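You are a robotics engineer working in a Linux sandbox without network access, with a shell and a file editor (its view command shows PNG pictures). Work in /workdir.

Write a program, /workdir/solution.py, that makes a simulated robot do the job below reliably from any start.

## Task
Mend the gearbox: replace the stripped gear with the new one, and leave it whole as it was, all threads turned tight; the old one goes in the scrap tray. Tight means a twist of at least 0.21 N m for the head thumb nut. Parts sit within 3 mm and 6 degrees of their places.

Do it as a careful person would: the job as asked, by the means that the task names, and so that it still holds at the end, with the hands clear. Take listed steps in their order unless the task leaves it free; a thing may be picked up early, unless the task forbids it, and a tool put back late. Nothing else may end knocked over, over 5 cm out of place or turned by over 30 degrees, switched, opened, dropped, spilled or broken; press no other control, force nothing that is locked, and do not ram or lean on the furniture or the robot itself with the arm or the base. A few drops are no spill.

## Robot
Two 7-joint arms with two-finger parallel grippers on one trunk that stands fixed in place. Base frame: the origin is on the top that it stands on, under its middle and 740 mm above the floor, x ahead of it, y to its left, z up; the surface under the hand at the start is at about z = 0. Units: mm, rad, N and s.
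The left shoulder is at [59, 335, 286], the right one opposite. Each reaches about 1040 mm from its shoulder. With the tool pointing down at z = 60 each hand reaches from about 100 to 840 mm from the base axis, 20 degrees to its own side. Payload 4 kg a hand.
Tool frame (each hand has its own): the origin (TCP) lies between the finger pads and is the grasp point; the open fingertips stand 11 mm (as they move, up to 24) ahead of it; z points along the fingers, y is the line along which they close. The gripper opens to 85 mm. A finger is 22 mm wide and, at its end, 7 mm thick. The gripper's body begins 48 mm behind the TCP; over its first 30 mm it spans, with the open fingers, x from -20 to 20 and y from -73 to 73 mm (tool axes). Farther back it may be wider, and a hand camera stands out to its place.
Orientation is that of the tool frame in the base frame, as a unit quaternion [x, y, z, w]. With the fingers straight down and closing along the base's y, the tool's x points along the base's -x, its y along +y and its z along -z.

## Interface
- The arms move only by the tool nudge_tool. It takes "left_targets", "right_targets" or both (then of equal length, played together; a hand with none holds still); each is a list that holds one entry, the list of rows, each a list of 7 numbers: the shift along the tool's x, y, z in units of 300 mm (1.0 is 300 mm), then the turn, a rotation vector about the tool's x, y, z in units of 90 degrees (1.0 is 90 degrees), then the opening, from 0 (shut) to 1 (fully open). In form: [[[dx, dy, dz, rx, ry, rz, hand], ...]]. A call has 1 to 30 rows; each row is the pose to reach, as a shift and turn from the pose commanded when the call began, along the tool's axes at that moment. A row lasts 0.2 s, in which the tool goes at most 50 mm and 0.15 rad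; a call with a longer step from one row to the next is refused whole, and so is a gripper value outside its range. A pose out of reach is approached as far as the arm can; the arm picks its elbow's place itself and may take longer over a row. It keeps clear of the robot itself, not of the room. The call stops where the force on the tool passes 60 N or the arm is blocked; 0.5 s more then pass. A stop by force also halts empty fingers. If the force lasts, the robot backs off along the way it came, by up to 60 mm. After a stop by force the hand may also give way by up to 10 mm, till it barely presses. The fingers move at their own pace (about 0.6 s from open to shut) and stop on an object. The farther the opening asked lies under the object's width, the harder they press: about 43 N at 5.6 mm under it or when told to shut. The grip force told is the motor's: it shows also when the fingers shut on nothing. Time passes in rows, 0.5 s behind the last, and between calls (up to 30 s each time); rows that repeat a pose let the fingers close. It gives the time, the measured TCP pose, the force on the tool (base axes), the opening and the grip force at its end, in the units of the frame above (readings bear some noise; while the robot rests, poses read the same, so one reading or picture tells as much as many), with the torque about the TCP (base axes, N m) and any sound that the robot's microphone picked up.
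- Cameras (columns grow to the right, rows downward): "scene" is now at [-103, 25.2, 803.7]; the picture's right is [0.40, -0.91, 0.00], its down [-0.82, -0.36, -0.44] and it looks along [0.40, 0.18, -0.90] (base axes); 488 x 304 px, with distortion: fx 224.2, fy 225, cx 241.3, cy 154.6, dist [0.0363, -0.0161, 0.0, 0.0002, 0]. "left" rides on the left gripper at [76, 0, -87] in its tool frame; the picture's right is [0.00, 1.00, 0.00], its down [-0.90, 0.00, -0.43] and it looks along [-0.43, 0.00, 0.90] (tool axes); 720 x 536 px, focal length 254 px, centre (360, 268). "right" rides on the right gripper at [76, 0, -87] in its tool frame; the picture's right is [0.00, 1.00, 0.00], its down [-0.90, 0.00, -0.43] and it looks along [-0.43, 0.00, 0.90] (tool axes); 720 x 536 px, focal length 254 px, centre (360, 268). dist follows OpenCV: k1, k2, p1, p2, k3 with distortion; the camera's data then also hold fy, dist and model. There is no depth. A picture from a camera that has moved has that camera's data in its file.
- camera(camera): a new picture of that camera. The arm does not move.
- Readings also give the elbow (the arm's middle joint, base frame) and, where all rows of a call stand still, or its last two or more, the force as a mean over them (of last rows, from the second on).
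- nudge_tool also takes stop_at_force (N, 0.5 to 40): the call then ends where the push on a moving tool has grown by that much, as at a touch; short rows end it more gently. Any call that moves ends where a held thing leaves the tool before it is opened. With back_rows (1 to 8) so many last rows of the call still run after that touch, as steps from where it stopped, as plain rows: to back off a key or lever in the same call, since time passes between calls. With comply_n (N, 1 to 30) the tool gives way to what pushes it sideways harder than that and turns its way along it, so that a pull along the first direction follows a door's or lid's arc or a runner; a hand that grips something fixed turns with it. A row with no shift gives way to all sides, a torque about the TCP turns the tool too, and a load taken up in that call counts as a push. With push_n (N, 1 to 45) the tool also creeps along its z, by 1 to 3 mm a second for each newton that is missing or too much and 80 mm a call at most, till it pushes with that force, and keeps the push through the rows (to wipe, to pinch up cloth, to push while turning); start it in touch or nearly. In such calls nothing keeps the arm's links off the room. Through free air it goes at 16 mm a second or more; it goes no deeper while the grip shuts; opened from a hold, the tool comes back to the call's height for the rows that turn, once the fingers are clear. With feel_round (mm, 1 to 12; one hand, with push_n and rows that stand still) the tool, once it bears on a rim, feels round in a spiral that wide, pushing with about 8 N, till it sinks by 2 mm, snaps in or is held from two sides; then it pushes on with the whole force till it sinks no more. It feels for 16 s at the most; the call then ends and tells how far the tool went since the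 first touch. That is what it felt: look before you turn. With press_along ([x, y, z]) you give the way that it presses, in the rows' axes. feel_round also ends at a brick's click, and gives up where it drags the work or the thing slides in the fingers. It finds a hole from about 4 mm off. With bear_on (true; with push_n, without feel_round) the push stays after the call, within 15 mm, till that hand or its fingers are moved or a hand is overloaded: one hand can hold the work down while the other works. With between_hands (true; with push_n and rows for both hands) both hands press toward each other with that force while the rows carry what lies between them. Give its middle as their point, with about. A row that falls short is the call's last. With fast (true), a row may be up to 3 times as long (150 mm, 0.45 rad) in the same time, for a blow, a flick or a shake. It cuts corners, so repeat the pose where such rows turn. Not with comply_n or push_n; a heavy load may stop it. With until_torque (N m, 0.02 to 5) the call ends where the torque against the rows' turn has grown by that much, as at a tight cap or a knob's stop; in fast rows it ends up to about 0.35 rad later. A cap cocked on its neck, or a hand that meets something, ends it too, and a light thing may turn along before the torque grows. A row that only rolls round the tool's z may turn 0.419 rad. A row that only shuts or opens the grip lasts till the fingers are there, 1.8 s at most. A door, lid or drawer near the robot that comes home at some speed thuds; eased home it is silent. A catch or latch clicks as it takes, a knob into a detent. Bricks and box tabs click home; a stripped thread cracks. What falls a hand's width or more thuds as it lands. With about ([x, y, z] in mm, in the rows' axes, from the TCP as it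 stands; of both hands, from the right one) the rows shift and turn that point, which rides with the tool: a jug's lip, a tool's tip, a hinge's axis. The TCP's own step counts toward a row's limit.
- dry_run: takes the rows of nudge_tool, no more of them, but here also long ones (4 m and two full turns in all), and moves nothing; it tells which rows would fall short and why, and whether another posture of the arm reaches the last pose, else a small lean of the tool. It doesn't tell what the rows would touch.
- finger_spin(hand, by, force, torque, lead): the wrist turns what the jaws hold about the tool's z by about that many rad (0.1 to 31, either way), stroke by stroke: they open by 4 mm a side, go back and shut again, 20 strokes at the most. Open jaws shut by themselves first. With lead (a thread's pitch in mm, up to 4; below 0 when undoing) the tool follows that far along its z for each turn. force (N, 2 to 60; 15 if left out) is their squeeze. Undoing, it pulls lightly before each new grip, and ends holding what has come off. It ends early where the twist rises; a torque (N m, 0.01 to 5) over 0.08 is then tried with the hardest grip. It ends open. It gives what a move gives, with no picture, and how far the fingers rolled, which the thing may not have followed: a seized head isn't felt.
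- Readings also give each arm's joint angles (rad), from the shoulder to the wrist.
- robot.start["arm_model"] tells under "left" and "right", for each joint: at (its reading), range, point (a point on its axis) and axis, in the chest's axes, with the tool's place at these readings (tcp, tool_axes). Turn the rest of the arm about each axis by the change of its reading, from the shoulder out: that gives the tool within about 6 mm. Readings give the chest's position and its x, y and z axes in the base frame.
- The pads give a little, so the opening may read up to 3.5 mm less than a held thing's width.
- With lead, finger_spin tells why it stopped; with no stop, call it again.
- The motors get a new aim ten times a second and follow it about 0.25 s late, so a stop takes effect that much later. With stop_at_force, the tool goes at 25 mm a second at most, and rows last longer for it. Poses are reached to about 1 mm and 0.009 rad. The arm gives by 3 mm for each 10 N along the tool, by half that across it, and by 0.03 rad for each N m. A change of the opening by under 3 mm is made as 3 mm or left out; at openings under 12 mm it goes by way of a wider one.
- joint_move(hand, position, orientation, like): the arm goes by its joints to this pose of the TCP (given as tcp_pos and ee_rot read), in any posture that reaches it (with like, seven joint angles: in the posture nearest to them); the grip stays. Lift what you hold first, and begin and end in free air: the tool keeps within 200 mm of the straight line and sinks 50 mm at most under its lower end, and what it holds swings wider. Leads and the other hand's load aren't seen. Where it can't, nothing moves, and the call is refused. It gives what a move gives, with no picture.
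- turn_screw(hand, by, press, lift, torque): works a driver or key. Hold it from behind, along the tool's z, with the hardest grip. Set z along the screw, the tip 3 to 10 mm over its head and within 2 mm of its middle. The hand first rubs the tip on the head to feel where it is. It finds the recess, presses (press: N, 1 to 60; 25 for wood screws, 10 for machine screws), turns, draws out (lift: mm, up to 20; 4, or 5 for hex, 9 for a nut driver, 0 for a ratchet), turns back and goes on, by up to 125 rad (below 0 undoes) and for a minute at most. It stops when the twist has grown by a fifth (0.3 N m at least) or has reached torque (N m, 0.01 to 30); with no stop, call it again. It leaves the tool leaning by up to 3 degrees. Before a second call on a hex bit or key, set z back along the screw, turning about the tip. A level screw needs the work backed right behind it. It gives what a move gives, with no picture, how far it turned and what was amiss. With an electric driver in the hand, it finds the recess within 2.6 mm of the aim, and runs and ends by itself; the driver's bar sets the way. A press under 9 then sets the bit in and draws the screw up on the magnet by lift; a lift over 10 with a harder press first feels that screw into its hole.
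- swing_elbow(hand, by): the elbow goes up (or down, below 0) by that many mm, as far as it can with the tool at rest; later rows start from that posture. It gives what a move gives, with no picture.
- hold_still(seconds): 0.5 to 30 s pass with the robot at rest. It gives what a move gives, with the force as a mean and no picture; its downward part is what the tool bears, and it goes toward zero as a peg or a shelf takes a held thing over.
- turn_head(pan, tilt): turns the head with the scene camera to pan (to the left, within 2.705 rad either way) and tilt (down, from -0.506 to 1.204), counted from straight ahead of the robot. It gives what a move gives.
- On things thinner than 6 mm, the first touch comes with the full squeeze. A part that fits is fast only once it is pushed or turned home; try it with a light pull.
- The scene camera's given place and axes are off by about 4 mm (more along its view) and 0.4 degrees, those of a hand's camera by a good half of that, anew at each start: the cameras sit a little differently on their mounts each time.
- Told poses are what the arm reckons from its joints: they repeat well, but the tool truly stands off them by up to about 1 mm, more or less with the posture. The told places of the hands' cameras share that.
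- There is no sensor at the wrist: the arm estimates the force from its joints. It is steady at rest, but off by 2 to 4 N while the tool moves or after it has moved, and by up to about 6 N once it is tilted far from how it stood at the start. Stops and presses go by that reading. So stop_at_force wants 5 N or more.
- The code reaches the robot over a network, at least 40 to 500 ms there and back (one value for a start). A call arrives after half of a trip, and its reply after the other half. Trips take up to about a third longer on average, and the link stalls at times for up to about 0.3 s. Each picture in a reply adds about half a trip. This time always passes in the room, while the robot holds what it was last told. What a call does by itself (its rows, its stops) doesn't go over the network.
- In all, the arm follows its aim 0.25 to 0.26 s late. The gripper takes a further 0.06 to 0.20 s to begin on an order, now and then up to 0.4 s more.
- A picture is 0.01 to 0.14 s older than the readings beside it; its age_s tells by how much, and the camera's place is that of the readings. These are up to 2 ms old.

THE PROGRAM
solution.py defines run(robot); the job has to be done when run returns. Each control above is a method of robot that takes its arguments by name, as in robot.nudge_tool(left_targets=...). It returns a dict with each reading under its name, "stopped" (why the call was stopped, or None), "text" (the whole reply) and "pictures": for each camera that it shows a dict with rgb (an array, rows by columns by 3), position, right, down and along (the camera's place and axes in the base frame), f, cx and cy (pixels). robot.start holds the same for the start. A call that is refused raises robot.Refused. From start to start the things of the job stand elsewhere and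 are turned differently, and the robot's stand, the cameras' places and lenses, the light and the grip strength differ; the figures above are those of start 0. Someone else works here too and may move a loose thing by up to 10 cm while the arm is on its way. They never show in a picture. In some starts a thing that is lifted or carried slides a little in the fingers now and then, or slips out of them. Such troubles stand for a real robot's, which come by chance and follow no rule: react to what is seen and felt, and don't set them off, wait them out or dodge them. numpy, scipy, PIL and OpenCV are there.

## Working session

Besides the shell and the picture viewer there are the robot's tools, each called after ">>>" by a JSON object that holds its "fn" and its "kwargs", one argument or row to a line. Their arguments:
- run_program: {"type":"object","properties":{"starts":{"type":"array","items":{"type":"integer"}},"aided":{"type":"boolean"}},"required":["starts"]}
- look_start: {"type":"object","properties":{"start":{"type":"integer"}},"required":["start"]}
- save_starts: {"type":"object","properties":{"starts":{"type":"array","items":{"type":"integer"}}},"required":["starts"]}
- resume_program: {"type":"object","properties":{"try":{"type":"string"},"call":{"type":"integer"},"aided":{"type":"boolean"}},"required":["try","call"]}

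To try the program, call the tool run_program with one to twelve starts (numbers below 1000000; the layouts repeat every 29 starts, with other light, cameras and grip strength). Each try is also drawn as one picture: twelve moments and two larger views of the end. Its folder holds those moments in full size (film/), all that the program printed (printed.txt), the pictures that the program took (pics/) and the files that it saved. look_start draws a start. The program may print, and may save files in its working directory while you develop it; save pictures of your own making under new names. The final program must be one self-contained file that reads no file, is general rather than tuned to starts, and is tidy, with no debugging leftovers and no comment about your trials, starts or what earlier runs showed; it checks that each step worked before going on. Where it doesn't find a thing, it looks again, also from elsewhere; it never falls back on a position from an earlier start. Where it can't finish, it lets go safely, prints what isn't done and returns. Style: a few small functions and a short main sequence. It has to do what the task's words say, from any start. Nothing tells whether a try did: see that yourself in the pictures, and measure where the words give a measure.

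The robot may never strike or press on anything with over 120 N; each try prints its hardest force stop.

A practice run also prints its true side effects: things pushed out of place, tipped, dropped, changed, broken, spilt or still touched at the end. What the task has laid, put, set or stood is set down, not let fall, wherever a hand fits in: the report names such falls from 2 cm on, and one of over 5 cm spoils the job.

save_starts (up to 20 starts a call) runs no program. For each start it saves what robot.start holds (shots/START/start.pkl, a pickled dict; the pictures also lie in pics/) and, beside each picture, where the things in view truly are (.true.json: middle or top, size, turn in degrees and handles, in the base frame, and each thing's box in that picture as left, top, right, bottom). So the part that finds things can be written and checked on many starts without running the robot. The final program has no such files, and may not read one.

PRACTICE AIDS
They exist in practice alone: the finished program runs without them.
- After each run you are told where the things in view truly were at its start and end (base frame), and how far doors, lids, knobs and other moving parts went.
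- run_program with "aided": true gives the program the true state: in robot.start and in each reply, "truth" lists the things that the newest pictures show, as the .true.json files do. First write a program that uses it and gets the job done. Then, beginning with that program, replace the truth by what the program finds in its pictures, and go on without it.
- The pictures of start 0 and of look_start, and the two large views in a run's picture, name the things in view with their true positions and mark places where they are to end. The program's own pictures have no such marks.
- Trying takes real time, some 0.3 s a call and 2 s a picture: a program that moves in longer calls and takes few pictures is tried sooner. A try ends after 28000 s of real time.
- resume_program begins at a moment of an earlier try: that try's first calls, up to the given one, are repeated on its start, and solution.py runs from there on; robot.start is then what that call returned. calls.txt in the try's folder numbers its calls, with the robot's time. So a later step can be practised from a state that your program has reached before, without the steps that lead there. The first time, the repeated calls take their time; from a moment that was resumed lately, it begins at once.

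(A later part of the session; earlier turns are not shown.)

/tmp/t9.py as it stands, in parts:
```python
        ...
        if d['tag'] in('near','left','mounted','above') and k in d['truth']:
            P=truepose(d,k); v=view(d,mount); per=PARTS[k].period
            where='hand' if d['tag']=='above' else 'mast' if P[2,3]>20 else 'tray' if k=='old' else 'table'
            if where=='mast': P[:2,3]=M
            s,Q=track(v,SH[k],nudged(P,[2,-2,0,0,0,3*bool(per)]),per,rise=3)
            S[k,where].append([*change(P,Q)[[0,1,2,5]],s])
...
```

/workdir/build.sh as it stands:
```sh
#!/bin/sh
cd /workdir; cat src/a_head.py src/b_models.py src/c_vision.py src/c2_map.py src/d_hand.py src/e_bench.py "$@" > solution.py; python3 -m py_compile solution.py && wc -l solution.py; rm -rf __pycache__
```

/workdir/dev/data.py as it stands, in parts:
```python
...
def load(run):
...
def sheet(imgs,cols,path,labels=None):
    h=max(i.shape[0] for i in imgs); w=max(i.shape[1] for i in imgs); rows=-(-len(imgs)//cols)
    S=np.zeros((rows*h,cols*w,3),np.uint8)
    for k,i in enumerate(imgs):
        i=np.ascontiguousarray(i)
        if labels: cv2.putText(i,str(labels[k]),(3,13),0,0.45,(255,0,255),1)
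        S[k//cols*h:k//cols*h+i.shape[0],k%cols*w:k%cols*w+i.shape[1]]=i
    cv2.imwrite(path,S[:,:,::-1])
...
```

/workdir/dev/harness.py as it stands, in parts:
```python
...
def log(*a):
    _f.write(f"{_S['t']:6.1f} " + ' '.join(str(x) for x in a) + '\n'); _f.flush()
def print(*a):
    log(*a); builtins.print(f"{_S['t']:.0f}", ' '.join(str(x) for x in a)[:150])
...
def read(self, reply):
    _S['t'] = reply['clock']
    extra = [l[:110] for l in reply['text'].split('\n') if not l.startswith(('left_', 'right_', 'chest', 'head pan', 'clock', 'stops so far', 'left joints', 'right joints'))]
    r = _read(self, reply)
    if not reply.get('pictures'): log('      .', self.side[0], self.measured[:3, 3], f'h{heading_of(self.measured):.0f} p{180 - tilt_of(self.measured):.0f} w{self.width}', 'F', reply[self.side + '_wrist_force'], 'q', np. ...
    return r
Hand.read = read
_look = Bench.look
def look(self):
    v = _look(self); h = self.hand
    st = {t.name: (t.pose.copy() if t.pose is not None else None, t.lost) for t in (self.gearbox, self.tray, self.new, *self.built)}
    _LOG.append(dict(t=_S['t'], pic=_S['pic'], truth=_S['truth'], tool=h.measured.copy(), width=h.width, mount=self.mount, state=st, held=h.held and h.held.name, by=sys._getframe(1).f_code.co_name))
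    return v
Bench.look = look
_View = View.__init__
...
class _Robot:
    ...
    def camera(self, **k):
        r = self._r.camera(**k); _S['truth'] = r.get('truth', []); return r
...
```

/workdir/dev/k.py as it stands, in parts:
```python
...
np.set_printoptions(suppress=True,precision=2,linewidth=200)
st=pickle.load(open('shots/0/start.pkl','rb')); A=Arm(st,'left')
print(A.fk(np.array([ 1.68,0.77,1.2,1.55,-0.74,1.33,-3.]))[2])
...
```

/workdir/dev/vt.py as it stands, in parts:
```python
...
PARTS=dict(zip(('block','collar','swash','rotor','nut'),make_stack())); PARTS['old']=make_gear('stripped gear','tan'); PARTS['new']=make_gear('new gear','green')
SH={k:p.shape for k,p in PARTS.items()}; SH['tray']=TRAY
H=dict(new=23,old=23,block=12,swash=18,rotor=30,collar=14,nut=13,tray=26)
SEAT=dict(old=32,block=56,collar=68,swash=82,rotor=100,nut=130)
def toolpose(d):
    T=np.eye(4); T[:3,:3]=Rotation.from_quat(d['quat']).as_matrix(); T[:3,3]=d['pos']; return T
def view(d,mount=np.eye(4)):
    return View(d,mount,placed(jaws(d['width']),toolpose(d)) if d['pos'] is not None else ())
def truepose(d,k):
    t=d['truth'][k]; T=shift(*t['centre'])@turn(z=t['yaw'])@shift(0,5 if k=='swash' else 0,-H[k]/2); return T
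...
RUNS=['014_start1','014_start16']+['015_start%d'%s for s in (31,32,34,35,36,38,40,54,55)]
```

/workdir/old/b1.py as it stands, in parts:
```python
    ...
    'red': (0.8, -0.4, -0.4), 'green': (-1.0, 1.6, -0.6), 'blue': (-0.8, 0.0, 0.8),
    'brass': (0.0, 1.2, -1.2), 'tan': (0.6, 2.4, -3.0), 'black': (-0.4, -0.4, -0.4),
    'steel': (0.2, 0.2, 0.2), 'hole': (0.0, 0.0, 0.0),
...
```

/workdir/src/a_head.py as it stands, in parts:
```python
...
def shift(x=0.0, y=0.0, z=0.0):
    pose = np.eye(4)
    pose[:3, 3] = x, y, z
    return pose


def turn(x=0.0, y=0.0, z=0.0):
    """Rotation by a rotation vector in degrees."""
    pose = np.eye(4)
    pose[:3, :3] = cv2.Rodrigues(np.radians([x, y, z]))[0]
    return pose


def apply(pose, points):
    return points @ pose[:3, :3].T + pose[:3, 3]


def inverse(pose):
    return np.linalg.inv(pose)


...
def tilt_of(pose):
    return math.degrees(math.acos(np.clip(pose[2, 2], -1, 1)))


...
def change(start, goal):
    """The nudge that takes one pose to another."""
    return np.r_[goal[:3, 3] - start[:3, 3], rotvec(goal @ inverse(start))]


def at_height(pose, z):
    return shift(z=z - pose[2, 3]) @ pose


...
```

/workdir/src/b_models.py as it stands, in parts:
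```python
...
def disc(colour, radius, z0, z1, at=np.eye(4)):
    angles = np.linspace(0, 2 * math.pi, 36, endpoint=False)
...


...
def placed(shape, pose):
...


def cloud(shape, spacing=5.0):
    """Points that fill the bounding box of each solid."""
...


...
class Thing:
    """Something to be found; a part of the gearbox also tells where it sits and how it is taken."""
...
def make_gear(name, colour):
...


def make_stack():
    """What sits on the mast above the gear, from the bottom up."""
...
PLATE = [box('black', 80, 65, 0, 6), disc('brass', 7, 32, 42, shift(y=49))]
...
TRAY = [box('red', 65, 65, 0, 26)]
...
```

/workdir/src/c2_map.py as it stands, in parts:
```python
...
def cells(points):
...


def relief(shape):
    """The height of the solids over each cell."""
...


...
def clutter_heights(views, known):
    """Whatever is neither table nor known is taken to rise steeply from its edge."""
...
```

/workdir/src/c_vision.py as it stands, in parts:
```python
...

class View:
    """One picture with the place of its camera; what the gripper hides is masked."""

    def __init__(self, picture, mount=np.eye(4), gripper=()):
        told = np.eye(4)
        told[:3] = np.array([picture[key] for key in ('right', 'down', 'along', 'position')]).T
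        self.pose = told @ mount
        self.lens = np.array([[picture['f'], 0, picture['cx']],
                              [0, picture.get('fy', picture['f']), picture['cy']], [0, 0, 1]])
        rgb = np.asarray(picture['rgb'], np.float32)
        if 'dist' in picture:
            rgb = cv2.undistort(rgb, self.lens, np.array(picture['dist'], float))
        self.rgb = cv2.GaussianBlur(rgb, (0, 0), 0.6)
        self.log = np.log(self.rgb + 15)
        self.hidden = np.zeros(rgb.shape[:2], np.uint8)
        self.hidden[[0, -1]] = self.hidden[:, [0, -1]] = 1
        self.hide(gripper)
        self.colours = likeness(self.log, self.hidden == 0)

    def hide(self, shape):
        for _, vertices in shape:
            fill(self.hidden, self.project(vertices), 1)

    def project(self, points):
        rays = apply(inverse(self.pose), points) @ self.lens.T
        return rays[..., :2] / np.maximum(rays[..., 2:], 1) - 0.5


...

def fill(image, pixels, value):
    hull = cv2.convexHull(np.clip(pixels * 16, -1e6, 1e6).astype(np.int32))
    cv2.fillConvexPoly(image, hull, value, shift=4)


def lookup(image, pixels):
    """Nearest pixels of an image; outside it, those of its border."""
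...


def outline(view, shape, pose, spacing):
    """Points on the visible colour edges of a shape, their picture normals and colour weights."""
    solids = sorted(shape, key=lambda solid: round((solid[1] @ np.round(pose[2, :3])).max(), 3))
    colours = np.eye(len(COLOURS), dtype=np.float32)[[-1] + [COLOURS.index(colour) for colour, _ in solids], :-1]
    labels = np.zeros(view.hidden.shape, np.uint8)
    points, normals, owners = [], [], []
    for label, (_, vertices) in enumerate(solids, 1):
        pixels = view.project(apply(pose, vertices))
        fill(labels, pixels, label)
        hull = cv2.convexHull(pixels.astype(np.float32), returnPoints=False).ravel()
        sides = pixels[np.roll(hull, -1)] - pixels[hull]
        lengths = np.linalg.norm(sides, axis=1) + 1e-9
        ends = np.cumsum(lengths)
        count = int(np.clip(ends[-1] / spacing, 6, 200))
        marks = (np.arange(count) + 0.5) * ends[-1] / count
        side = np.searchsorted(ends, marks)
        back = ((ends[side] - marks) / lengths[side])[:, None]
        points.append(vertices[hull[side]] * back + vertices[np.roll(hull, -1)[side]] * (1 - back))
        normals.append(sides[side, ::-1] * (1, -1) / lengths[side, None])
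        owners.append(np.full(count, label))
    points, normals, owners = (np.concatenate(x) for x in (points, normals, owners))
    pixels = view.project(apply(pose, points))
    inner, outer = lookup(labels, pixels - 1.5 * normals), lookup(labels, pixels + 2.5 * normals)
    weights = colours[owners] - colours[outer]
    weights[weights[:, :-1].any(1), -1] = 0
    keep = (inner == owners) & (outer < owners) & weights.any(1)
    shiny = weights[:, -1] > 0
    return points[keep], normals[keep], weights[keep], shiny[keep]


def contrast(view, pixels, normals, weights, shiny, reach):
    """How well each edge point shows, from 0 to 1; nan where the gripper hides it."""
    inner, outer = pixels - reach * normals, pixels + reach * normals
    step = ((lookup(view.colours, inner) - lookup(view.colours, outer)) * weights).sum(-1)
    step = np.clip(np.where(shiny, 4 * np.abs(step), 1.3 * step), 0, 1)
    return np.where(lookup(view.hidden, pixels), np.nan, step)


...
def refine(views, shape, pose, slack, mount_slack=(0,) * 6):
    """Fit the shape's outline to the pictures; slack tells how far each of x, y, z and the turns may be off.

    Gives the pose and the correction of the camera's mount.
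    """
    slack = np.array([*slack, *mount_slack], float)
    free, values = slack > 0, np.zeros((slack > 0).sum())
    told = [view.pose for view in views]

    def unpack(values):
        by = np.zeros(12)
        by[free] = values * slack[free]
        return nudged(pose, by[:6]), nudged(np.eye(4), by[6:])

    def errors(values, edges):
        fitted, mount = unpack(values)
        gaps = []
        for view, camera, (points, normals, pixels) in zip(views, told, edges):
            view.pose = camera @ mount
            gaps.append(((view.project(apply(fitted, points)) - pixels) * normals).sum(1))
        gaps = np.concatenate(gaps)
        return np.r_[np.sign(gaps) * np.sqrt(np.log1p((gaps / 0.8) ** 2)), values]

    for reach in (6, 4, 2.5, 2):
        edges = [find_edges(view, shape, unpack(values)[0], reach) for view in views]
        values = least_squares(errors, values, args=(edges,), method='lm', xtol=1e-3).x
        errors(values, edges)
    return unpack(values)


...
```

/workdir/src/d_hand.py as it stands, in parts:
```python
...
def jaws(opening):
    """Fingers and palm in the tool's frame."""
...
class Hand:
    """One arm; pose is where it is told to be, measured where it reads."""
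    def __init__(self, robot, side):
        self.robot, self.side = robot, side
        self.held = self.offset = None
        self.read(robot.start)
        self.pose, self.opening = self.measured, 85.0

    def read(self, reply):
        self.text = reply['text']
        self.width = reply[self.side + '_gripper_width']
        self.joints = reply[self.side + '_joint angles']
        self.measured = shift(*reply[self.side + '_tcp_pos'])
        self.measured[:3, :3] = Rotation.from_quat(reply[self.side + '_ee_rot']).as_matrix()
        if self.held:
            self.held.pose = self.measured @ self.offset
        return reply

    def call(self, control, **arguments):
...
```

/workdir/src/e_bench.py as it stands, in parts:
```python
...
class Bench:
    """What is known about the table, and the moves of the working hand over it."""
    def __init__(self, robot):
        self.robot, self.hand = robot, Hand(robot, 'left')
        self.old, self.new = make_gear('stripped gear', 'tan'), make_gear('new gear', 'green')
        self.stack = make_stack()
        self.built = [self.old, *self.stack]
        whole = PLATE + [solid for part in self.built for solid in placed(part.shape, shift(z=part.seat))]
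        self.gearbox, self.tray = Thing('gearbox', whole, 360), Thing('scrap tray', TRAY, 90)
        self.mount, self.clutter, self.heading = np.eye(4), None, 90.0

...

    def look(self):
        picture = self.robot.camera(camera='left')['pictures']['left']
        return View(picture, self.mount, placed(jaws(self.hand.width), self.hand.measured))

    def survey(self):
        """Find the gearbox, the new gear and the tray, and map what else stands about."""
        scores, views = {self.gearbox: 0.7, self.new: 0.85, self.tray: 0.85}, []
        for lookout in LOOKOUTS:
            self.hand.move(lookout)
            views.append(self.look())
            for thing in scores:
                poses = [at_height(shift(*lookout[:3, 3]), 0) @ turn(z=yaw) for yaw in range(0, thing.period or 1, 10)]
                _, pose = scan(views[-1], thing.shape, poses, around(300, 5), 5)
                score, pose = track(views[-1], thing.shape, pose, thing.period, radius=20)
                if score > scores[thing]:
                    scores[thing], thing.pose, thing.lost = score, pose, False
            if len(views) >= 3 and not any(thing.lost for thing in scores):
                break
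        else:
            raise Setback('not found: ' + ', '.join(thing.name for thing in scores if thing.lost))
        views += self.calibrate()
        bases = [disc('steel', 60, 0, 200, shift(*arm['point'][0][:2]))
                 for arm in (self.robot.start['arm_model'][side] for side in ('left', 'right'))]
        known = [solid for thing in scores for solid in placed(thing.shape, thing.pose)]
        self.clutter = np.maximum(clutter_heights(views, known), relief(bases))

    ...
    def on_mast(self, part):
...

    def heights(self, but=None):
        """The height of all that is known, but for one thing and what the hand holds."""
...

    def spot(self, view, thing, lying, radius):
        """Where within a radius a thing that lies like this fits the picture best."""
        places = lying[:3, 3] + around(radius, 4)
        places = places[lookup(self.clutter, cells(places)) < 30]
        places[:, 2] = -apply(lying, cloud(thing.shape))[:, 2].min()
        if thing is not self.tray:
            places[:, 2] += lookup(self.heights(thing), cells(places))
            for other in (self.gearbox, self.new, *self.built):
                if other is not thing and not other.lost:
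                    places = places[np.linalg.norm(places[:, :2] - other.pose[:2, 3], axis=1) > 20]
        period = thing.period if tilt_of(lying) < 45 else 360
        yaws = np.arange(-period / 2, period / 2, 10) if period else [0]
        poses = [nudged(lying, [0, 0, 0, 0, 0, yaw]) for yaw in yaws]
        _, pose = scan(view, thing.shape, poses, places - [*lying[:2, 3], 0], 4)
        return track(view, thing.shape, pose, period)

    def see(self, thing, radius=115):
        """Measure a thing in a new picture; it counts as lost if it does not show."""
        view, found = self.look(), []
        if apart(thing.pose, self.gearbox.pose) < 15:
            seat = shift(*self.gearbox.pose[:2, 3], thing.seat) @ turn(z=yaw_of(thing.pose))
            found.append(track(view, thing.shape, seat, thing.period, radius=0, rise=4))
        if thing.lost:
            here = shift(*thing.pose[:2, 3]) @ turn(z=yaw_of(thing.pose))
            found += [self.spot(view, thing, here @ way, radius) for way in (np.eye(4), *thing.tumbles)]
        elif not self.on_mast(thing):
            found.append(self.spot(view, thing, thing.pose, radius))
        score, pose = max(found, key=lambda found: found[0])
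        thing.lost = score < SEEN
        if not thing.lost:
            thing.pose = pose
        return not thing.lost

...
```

```bash
cd /workdir; cp old/b1.py src/b_models.py; cp old/c1.py src/c_vision.py; sed -i "s/'tan': (0.6, 2.4, -3.0)/'tan': (-0.4, 3.5, -3.1)/" src/b_models.py; sed -i "s/per,rise=3)/per,rise=dict(hand=1,mast=4).get(where,0))/; s/P=truepose(d,k); v=/P=truepose(d,k); P[2,3]=0 if abs(P[2,3])<1 else P[2,3]; v=/" /tmp/t9.py; python3 /tmp/t9.py | grep -E "cal|old|nut|collar|flip"
cat > /tmp/t10.py <<'E'
exec(open('/workdir/dev/vt.py').read())
exec(open('/workdir/src/e_bench.py').read())
L,clutter=pickle.load(open('/workdir/runs/019_start33/log.pkl','rb'))
class H0: held=None
def bench_at(e):
    b=Bench.__new__(Bench); b.hand=H0(); b.old, b.new = make_gear('stripped gear', 'tan'), make_gear('new gear', 'green'); b.stack=make_stack(); b.built=[b.old,*b.stack]
    b.gearbox, b.tray = Thing('gearbox', PLATE, 360), Thing('scrap tray', TRAY, 90); b.clutter=clutter
    for t in (b.gearbox,b.tray,b.new,*b.built): t.pose,t.lost=e['state'][t.name]
    return b
def vw(e):
    p=dict(e['pic']); p['rgb']=cv2.imdecode(p['rgb'],1); return View(p,e['mount'],placed(jaws(e['width']),e['tool']))
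if __name__=='__main__':
  sheet([vw(L[i]).rgb.astype(np.uint8) for i in (8,16,19,20,22,23)],3,'/workdir/m.png')
  for i in (19,20,21,22,23):
    b=bench_at(L[i]); b.old.lost=True; v=vw(L[i])
    s,p=b.spot(v,b.old,b.old.pose,115); print(i,round(s,2),p[:3,3])
E
python3 /tmp/t10.py
```

```text
cal           11 mean [-0.06 -0.23 -0.52  0.09  0.9 ] sd [0.47 0.38 0.65 0.16] max [0.83 0.73 1.55 0.31] min match 0.88
collar hand   11 mean [-0.11 -0.02 -0.13  0.    0.97] sd [0.61 0.45 0.61 0.  ] max [1.29 0.95 1.22 0.  ] min match 0.94
collar mast   22 mean [ 0.02 -0.3   3.41  0.    0.7 ] sd [0.52 0.53 1.96 0.  ] max [1.28 1.24 7.77 0.  ] min match 0.59
collar table  22 mean [-0.05 -0.44  0.   -0.    1.  ] sd [0.58 0.6  0.   0.  ] max [1.14 1.4  0.   0.  ] min match 0.98
flip          11 mean [0.   0.   0.   0.   0.07] sd [0. 0. 0. 0.] max [0. 0. 0. 0.] min match 0.06
nut    hand   12 mean [-0.05 -0.35  0.44  0.    0.93] sd [0.56 0.55 0.93 0.  ] max [1.13 1.19 2.16 0.  ] min match 0.82
nut    table  22 mean [-0.18 -0.56  0.    0.    0.84] sd [0.63 0.62 0.   0.  ] max [1.43 2.08 0.   0.  ] min match 0.56
old    mast   11 mean [-0.02 -0.27 -1.3   0.    0.75] sd [0.39 0.52 1.28 0.  ] max [0.72 0.98 3.75 0.  ] min match 0.71
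old    tray   11 mean [-0.07 -0.37  0.   -0.    0.85] sd [0.66 0.55 0.   0.  ] max [1.24 1.12 0.   0.  ] min match 0.78
19 0.76 [316.7  356.52   4.  ]
20 0.74 [316.56 356.32   4.  ]
21 0.76 [316.78 356.11   4.  ]
22 0.88 [317.15 357.72   4.  ]
23 0.0 [303.42 367.79   4.  ]
```

View /workdir/m.png

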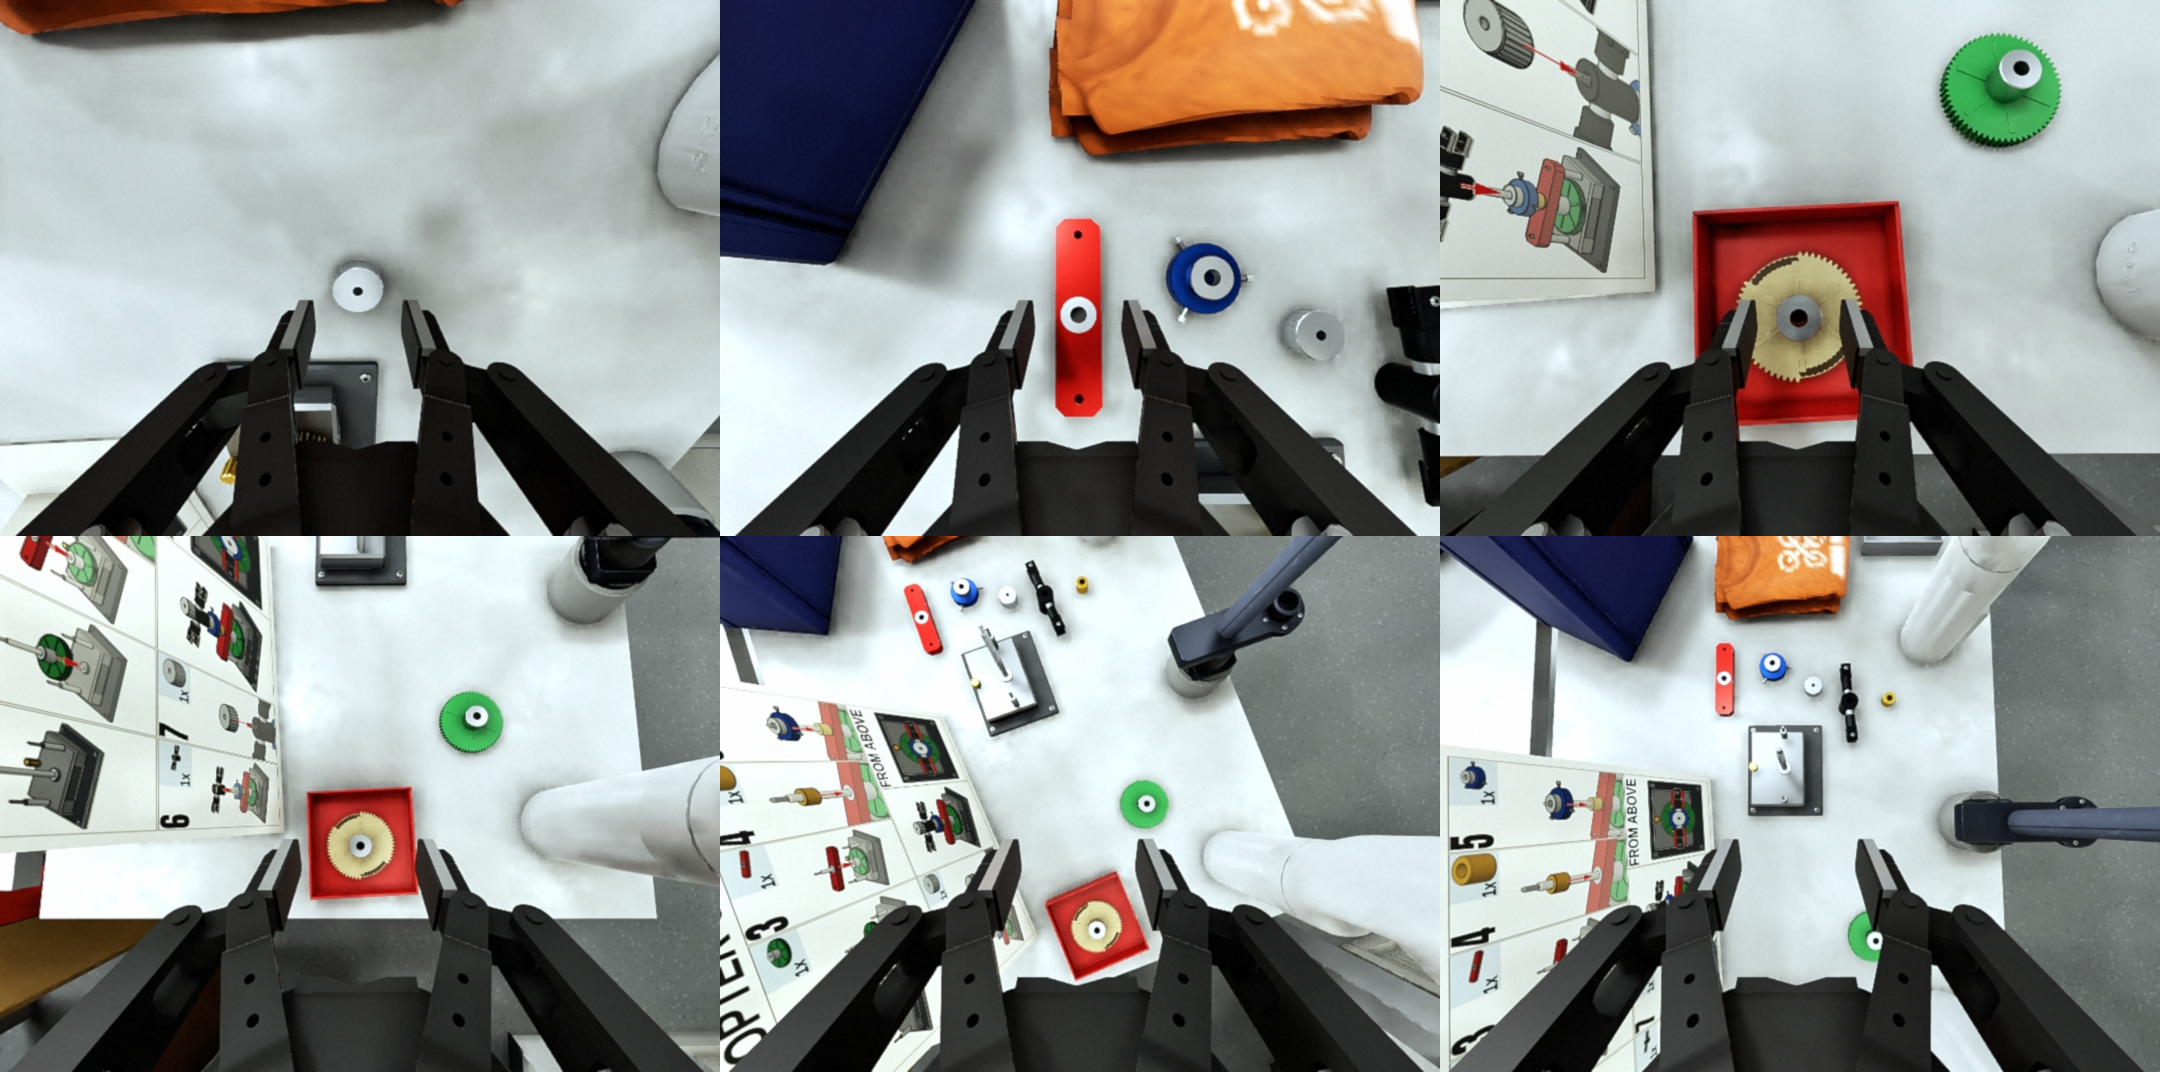

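```bash
cd /workdir; python3 - <<'E'
s=open('src/c_vision.py').read()
s=s.replace("np.clip(ends[-1] / spacing, 6, 200)","np.clip(ends[-1] / spacing, 20, 200)").replace("4 * np.abs(step)","6 * np.abs(step)")
open('src/c_vision.py','w').write(s)
s=open('src/e_bench.py').read()
i=s.index("        if thing is not self.tray:\n            places"); j=s.index("        period = thing.period if")
s=s[:i]+'''        if thing is not self.tray:
            places[:, 2] += lookup(self.heights(thing), cells(places))
            places = places[np.linalg.norm(places[:, :2] - self.gearbox.pose[:2, 3], axis=1) > 20]
'''+s[j:]
s=s.replace('''        view, found = self.look(), []
''','''        view, found = self.look(), []
        for other in (self.new, *self.built):
            if other is not thing and not other.lost and not self.on_mast(other):
                view.hide(placed(other.shape, other.pose))
''')
open('src/e_bench.py','w').write(s)
s=open('src/c_vision.py').read()
s=s.replace('''            fill(self.hidden, self.project(vertices), 1)
''','''            fill(self.hidden, self.project(vertices), 1, margin=2)
''').replace('''def fill(image, pixels, value):
    hull = cv2.convexHull(np.clip(pixels * 16, -1e6, 1e6).astype(np.int32))
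    cv2.fillConvexPoly(image, hull, value, shift=4)
''','''def fill(image, pixels, value, margin=0):
    hull = cv2.convexHull(np.clip(pixels * 16, -1e6, 1e6).astype(np.int32))
    cv2.fillConvexPoly(image, hull, value, shift=4)
    if margin:
        cv2.polylines(image, [hull], True, value, 2 * margin + 1, shift=4)
''')
open('src/c_vision.py','w').write(s)
E
cat > /tmp/t11.py <<'E'
exec(open('/workdir/dev/vt.py').read())
exec(open('/workdir/src/e_bench.py').read())
import collections
cal=pickle.load(open('/tmp/cal.pkl','rb')); S=collections.defaultdict(list)
class H0: held=None
GB=PLATE+sum([placed(SH[k],shift(z=SEAT[k])) for k in SEAT],[])
for r in RUNS[int(sys.argv[1])::2]:
    D=load(r); T,mount=cal[r]; T=at_height(T,0)
    b=Bench.__new__(Bench); b.hand=H0(); b.old,b.new=PARTS['old'],PARTS['new']; b.stack=[PARTS[k] for k in('block','collar','swash','rotor','nut')]; b.built=[b.old,*b.stack]
    b.gearbox,b.tray=Thing('gearbox',PLATE,360,pose=T,lost=False),Thing('scrap tray',TRAY,90,pose=truepose(D[1],'tray'),lost=False)
    known=placed(GB,T)+placed(SH['new'],truepose(D[1],'new'))+placed(TRAY,truepose(D[1],'tray'))
    b.clutter=np.maximum(clutter_heights([view(D[i],mount) for i in (1,2,3,4,5,6)],known),relief([disc('steel',60,0,200,shift(60,y)) for y in (330,-330)]))
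    st={}
    for d in D[1:]:
        for k in d['truth']:
            if k!='tray': st[k]=truepose(d,k)
        if (d['tag'],d['name']) not in (('over','old'),('over','collar'),('near','nut'),('over','new'),('mounted','block')): continue
        for k in PARTS:
            for j,p in PARTS.items(): p.pose,p.lost=st.get(j,T@shift(z=p.seat)).copy(),False
            P=PARTS[k]; true=P.pose.copy()
            if b.on_mast(P): continue
            v=view(d,mount); px=v.project(apply(true,cloud(P.shape))); vis=(lookup(v.hidden,px)==0).mean()
            if vis>0.9:
                b.look=lambda: view(d,mount); P.lost=True; P.pose=shift(50,-40)@true; t=time.time()
                import builtins; sc=[]; _t=track
                def track2(*a,**kw): x=_t(*a,**kw); sc.append(x[0]); return x
                track=track2; b.see(P,200); track=_t
                e=change(true,P.pose); ok=np.abs(e[:3]).max()<6 and tilt_of(P.pose)<1
                S[k,'true'].append([max(sc),ok,time.time()-t])
                if not ok: print(r,d['tag'],d['name'],k,np.round(sc,2),e)
            def lk():
                v=view(d,mount); v.hide([disc('steel',np.abs(cloud(P.shape)[:,:2]).max()+4,0,H[k],true)]); return v
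            b.look=lk; P.lost=True; P.pose=shift(*toolpose(d)[:2,3])@shift(20,-30); sc=[]; _t=track
            def track2(*a,**kw): x=_t(*a,**kw); sc.append(x[0]); return x
            track=track2; t=time.time(); b.see(P,300); track=_t
            S[k,'false'].append([max(sc),0,time.time()-t])
            if max(sc)>0.6: print('FALSE',r,d['tag'],d['name'],k,np.round(sc,2),P.pose[:3,3]-T[:3,3],round(tilt_of(P.pose)))
for k in sorted(S):
    v=np.array(S[k]); print(k,len(v),np.percentile(v[:,0],[0,10,50,90,100]),'ok',v[:,1].mean().round(2),'t',v[:,2].mean().round(1))
E
(python3 /tmp/t11.py 0 > /tmp/o1.txt 2>&1 &  python3 /tmp/t11.py 1 > /tmp/o2.txt 2>&1; wait); tail -n 50 /tmp/o1.txt; tail -n 14 /tmp/o2.txt
```

```text
FALSE 015_start36 over new nut [0.73 0.85] [31.56 78.38 21.8 ] 90
015_start36 mounted block collar [0.64 0.98] [ -1.16  -8.55  10.9  -77.61 -63.49 -77.61]
015_start36 mounted block nut [0.98 0.99] [  14.65 -138.68   33.1    30.32   95.43   77.12]
FALSE 015_start36 mounted block nut [0.78 0.91] [ -51.16 -275.9    33.6 ] 90
015_start36 over collar collar [0.91 0.91] [  6.     2.78  10.9   26.53 -87.13  26.53]
FALSE 015_start36 over collar nut [0.69 0.91] [ -64.8  -278.93   15.8 ] 90
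015_start36 near nut nut [0.8  0.92] [-26.55  53.28  15.3   20.95 100.67  85.49]
FALSE 015_start36 near nut nut [0.63 0.9 ] [ 47.67 -74.78  15.8 ] 90
FALSE 015_start40 over collar swash [0.54 0.63] [-36.71  20.5   59.5 ] 180
FALSE 015_start40 over collar nut [0.73 0.92] [  96.85 -269.47   33.6 ] 90
015_start40 over old collar [0.71 1.  ] [  1.45  -7.76  10.9  -70.21 -68.68 -70.21]
FALSE 015_start40 over old nut [0.67 0.92] [  93.36 -269.98   33.6 ] 90
015_start40 over new collar [0.64 1.  ] [  7.86  -2.64  10.9  -20.75 -88.25 -20.75]
015_start40 over new nut [0.7  0.86] [ -91.3  -138.64   33.1    15.33  102.85   88.68]
FALSE 015_start40 over new nut [0.71 0.92] [20.69 75.42 21.8 ] 90
015_start40 mounted block collar [0.66 0.99] [  -3.62   -5.58   10.9  -104.    -38.   -104.  ]
FALSE 015_start40 mounted block nut [0.65 0.94] [ -81.84 -272.19   33.6 ] 90
015_start40 over collar collar [0.9  0.93] [  5.31   4.22  10.9   41.3  -82.96  41.3 ]
FALSE 015_start40 over collar collar [0.39 0.76] [65.84 -0.06 10.9 ] 90
FALSE 015_start40 over collar nut [0.71 0.82] [   5.33 -273.6    33.6 ] 90
FALSE 015_start40 near nut nut [0.8  0.93] [ 55.38 -72.23  21.8 ] 90
015_start55 over collar nut [0.86 1.  ] [   9.82 -133.28   34.22   37.3    90.44   68.67]
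FALSE 015_start55 over collar nut [0.73 0.85] [ -57.56 -278.53   15.8 ] 90
015_start55 over old collar [0.71 0.94] [  -7.47   -0.94   10.9  -127.2    -0.18 -127.2 ]
FALSE 015_start55 over old nut [0.72 0.95] [ -71.88 -277.11   36.4 ] 90
FALSE 015_start55 over new block [0.6  0.76] [-67.07 443.59  19.  ] 90
015_start55 over new collar [0.99 1.  ] [  -6.66    0.92   10.9  -121.37  -11.95 -121.37]
FALSE 015_start55 over new collar [0.3  0.63] [ 65.58 -15.92  16.9 ] 90
FALSE 015_start55 over new swash [0.61 0.65] [-48.47 496.07  22.  ] 180
FALSE 015_start55 over new nut [0.8  0.95] [39.41 77.31 21.8 ] 90
015_start55 mounted block collar [0.72 0.99] [ -3.3   -7.27  10.9  -88.48 -54.48 -88.48]
015_start55 mounted block nut [0.95 0.97] [  11.66 -134.8    34.22   32.86   93.37   73.11]
FALSE 015_start55 mounted block nut [0.75 0.98] [ 103.14 -273.25   15.8 ] 90
FALSE 015_start55 over collar collar [0.79 0.3 ] [37.51 -1.37 41.5 ] 0
FALSE 015_start55 over collar nut [0.72 0.92] [ -80.93 -280.69   33.6 ] 90
015_start55 near nut nut [0.56 0.88] [-28.56  56.19  21.3   67.48  61.69  30.42]
FALSE 015_start55 near nut nut [0.64 0.81] [ 50.26 -79.02  21.8 ] 90
('block', 'false') 12 [0.   0.05 0.42 0.75 0.84] ok 0.0 t 2.0
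('block', 'true') 10 [0.99 1.   1.   1.   1.  ] ok 1.0 t 0.9
('collar', 'false') 24 [0.03 0.38 0.52 0.81 0.86] ok 0.0 t 1.3
('collar', 'true') 24 [0.9  0.93 0.99 1.   1.  ] ok 0.17 t 0.7
('new', 'false') 18 [0.   0.   0.32 0.41 0.5 ] ok 0.0 t 1.3
('new', 'true') 6 [1. 1. 1. 1. 1.] ok 1.0 t 0.8
('nut', 'false') 36 [0.62 0.82 0.9  0.95 0.98] ok 0.0 t 1.1
('nut', 'true') 36 [0.68 0.84 0.97 0.99 1.  ] ok 0.47 t 0.5
('old', 'false') 24 [0.07 0.09 0.31 0.42 0.49] ok 0.0 t 1.2
('rotor', 'false') 30 [0.49 0.5  0.57 0.64 0.64] ok 0.0 t 3.5
('rotor', 'true') 26 [0.89 0.96 0.99 1.   1.  ] ok 1.0 t 1.5
('swash', 'false') 30 [0.46 0.48 0.55 0.69 0.8 ] ok 0.0 t 1.8
('swash', 'true') 30 [0.85 0.88 0.95 0.97 1.  ] ok 1.0 t 0.9
FALSE 015_start54 near nut nut [0.78 0.83] [ 53.66 -74.98  21.8 ] 90
('block', 'false') 10 [0.   0.   0.38 0.6  0.62] ok 0.0 t 1.9
('block', 'true') 9 [0.99 0.99 1.   1.   1.  ] ok 1.0 t 0.9
('collar', 'false') 20 [0.   0.3  0.46 0.74 0.97] ok 0.0 t 1.2
('collar', 'true') 19 [0.88 0.93 0.98 1.   1.  ] ok 0.21 t 0.7
('new', 'false') 15 [0.   0.   0.   0.38 0.47] ok 0.0 t 1.3
('new', 'true') 5 [1. 1. 1. 1. 1.] ok 1.0 t 0.8
('nut', 'false') 30 [0.79 0.83 0.9  0.96 0.98] ok 0.0 t 1.1
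('nut', 'true') 29 [0.8  0.84 0.95 0.99 1.  ] ok 0.38 t 0.5
('old', 'false') 20 [0.   0.06 0.31 0.43 0.52] ok 0.0 t 1.2
('rotor', 'false') 25 [0.44 0.49 0.56 0.62 0.67] ok 0.0 t 3.4
('rotor', 'true') 23 [0.8  0.93 0.99 1.   1.  ] ok 0.96 t 1.5
('swash', 'false') 25 [0.43 0.49 0.54 0.65 0.69] ok 0.0 t 1.8
('swash', 'true') 24 [0.88 0.91 0.94 0.97 0.99] ok 1.0 t 0.9
```

```bash
cd /workdir; python3 - <<'E'
s=open('src/c_vision.py').read()
s=s.replace('''        told = np.eye(4)
        told[:3] = np.array([picture[key] for key in ('right', 'down', 'along', 'position')]).T
        self.pose = told @ mount
''','''        self.pose = camera_pose(picture) @ mount
''').replace('''class View:''','''def camera_pose(picture):
    pose = np.eye(4)
    pose[:3] = np.array([picture[key] for key in ('right', 'down', 'along', 'position')]).T
    return pose


class View:''')
s=s.replace('''        self.lens = np.array([[picture['f'], 0, picture['cx']],
                              [0, picture.get('fy', picture['f']), picture['cy']], [0, 0, 1]])
        rgb = np.asarray(picture['rgb'], np.float32)
        if 'dist' in picture:
            rgb = cv2.undistort(rgb, self.lens, np.array(picture['dist'], float))
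''','''        self.lens = np.array([[picture['f'], 0, picture['cx']],
                              [0, picture.get('fy', picture['f']), picture['cy']], [0, 0, 1]])
        rgb = np.asarray(picture['rgb'], np.float32)
        if 'dist' in picture:
            rgb = cv2.undistort(rgb, self.lens, np.array(picture['dist'], float))
''')
open('src/c_vision.py','w').write(s)
s=open('src/d_hand.py').read()
s=s.replace('''        self.pose, self.opening = self.measured, 85.0
''','''        self.pose, self.opening = self.measured, 85.0
        self.camera = inverse(self.measured) @ camera_pose(robot.start['pictures'][side])
        self.mount = np.eye(4)
''')
s=s.replace('''        self.measured = shift(*reply[self.side + '_tcp_pos'])
        self.measured[:3, :3] = Rotation.from_quat(reply[self.side + '_ee_rot']).as_matrix()
        if self.held:
            self.held.pose = self.measured @ self.offset
        return reply
''','''        rotation = Rotation.from_quat(reply[self.side + '_ee_rot']).as_rotvec(degrees=True)
        self.measure(shift(*reply[self.side + '_tcp_pos']) @ turn(*rotation))
        return reply

    def measure(self, pose):
        self.measured = pose
        if self.held:
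            self.held.pose = pose @ self.offset

    def look(self):
        picture = self.robot.camera(camera=self.side)['pictures'][self.side]
        self.measure(camera_pose(picture) @ inverse(self.camera))
        return View(picture, self.mount, placed(jaws(self.width), self.measured))
''')
open('src/d_hand.py','w').write(s)
s=open('src/e_bench.py').read()
i=s.index('    def look(self):'); j=s.index('    def survey')
s=s[:i]+s[j:]
s=s.replace('self.look()','self.hand.look()').replace("self.mount, self.clutter, self.heading = np.eye(4), None, 90.0","self.clutter, self.heading = None, 90.0").replace('self.mount','self.hand.mount')
open('src/e_bench.py','w').write(s)
s=open('dev/harness.py').read()
s=s.replace("_look = Bench.look","_look = Hand.look").replace("Bench.look = look","Hand.look = look").replace("v = _look(self); h = self.hand\n","m = self.measured; v = _look(self); h = self; self = _S['bench']; log('    settle', change(m, h.measured), 'err', change(h.pose, h.measured))\n").replace("mount=self.mount","mount=h.mount")
open('dev/harness.py','w').write(s)
import pickle
d=pickle.load(open('shots/0/start.pkl','rb')); p=d['pictures']['left']; print({k:v for k,v in p.items() if k!='rgb'})
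E
./build.sh dev/harness.py
```

```text
{'position': array([343. , 188.5, 418.2]), 'right': array([-8.0e-04,  1.0e+00, -1.4e-03]), 'down': array([0.9018, 0.0013, 0.4323]), 'along': array([ 0.4323, -0.001 , -0.9018]), 'f': 254.2, 'cx': 360.0, 'cy': 268.0, 'age_s': 0.045}
981 solution.py
```

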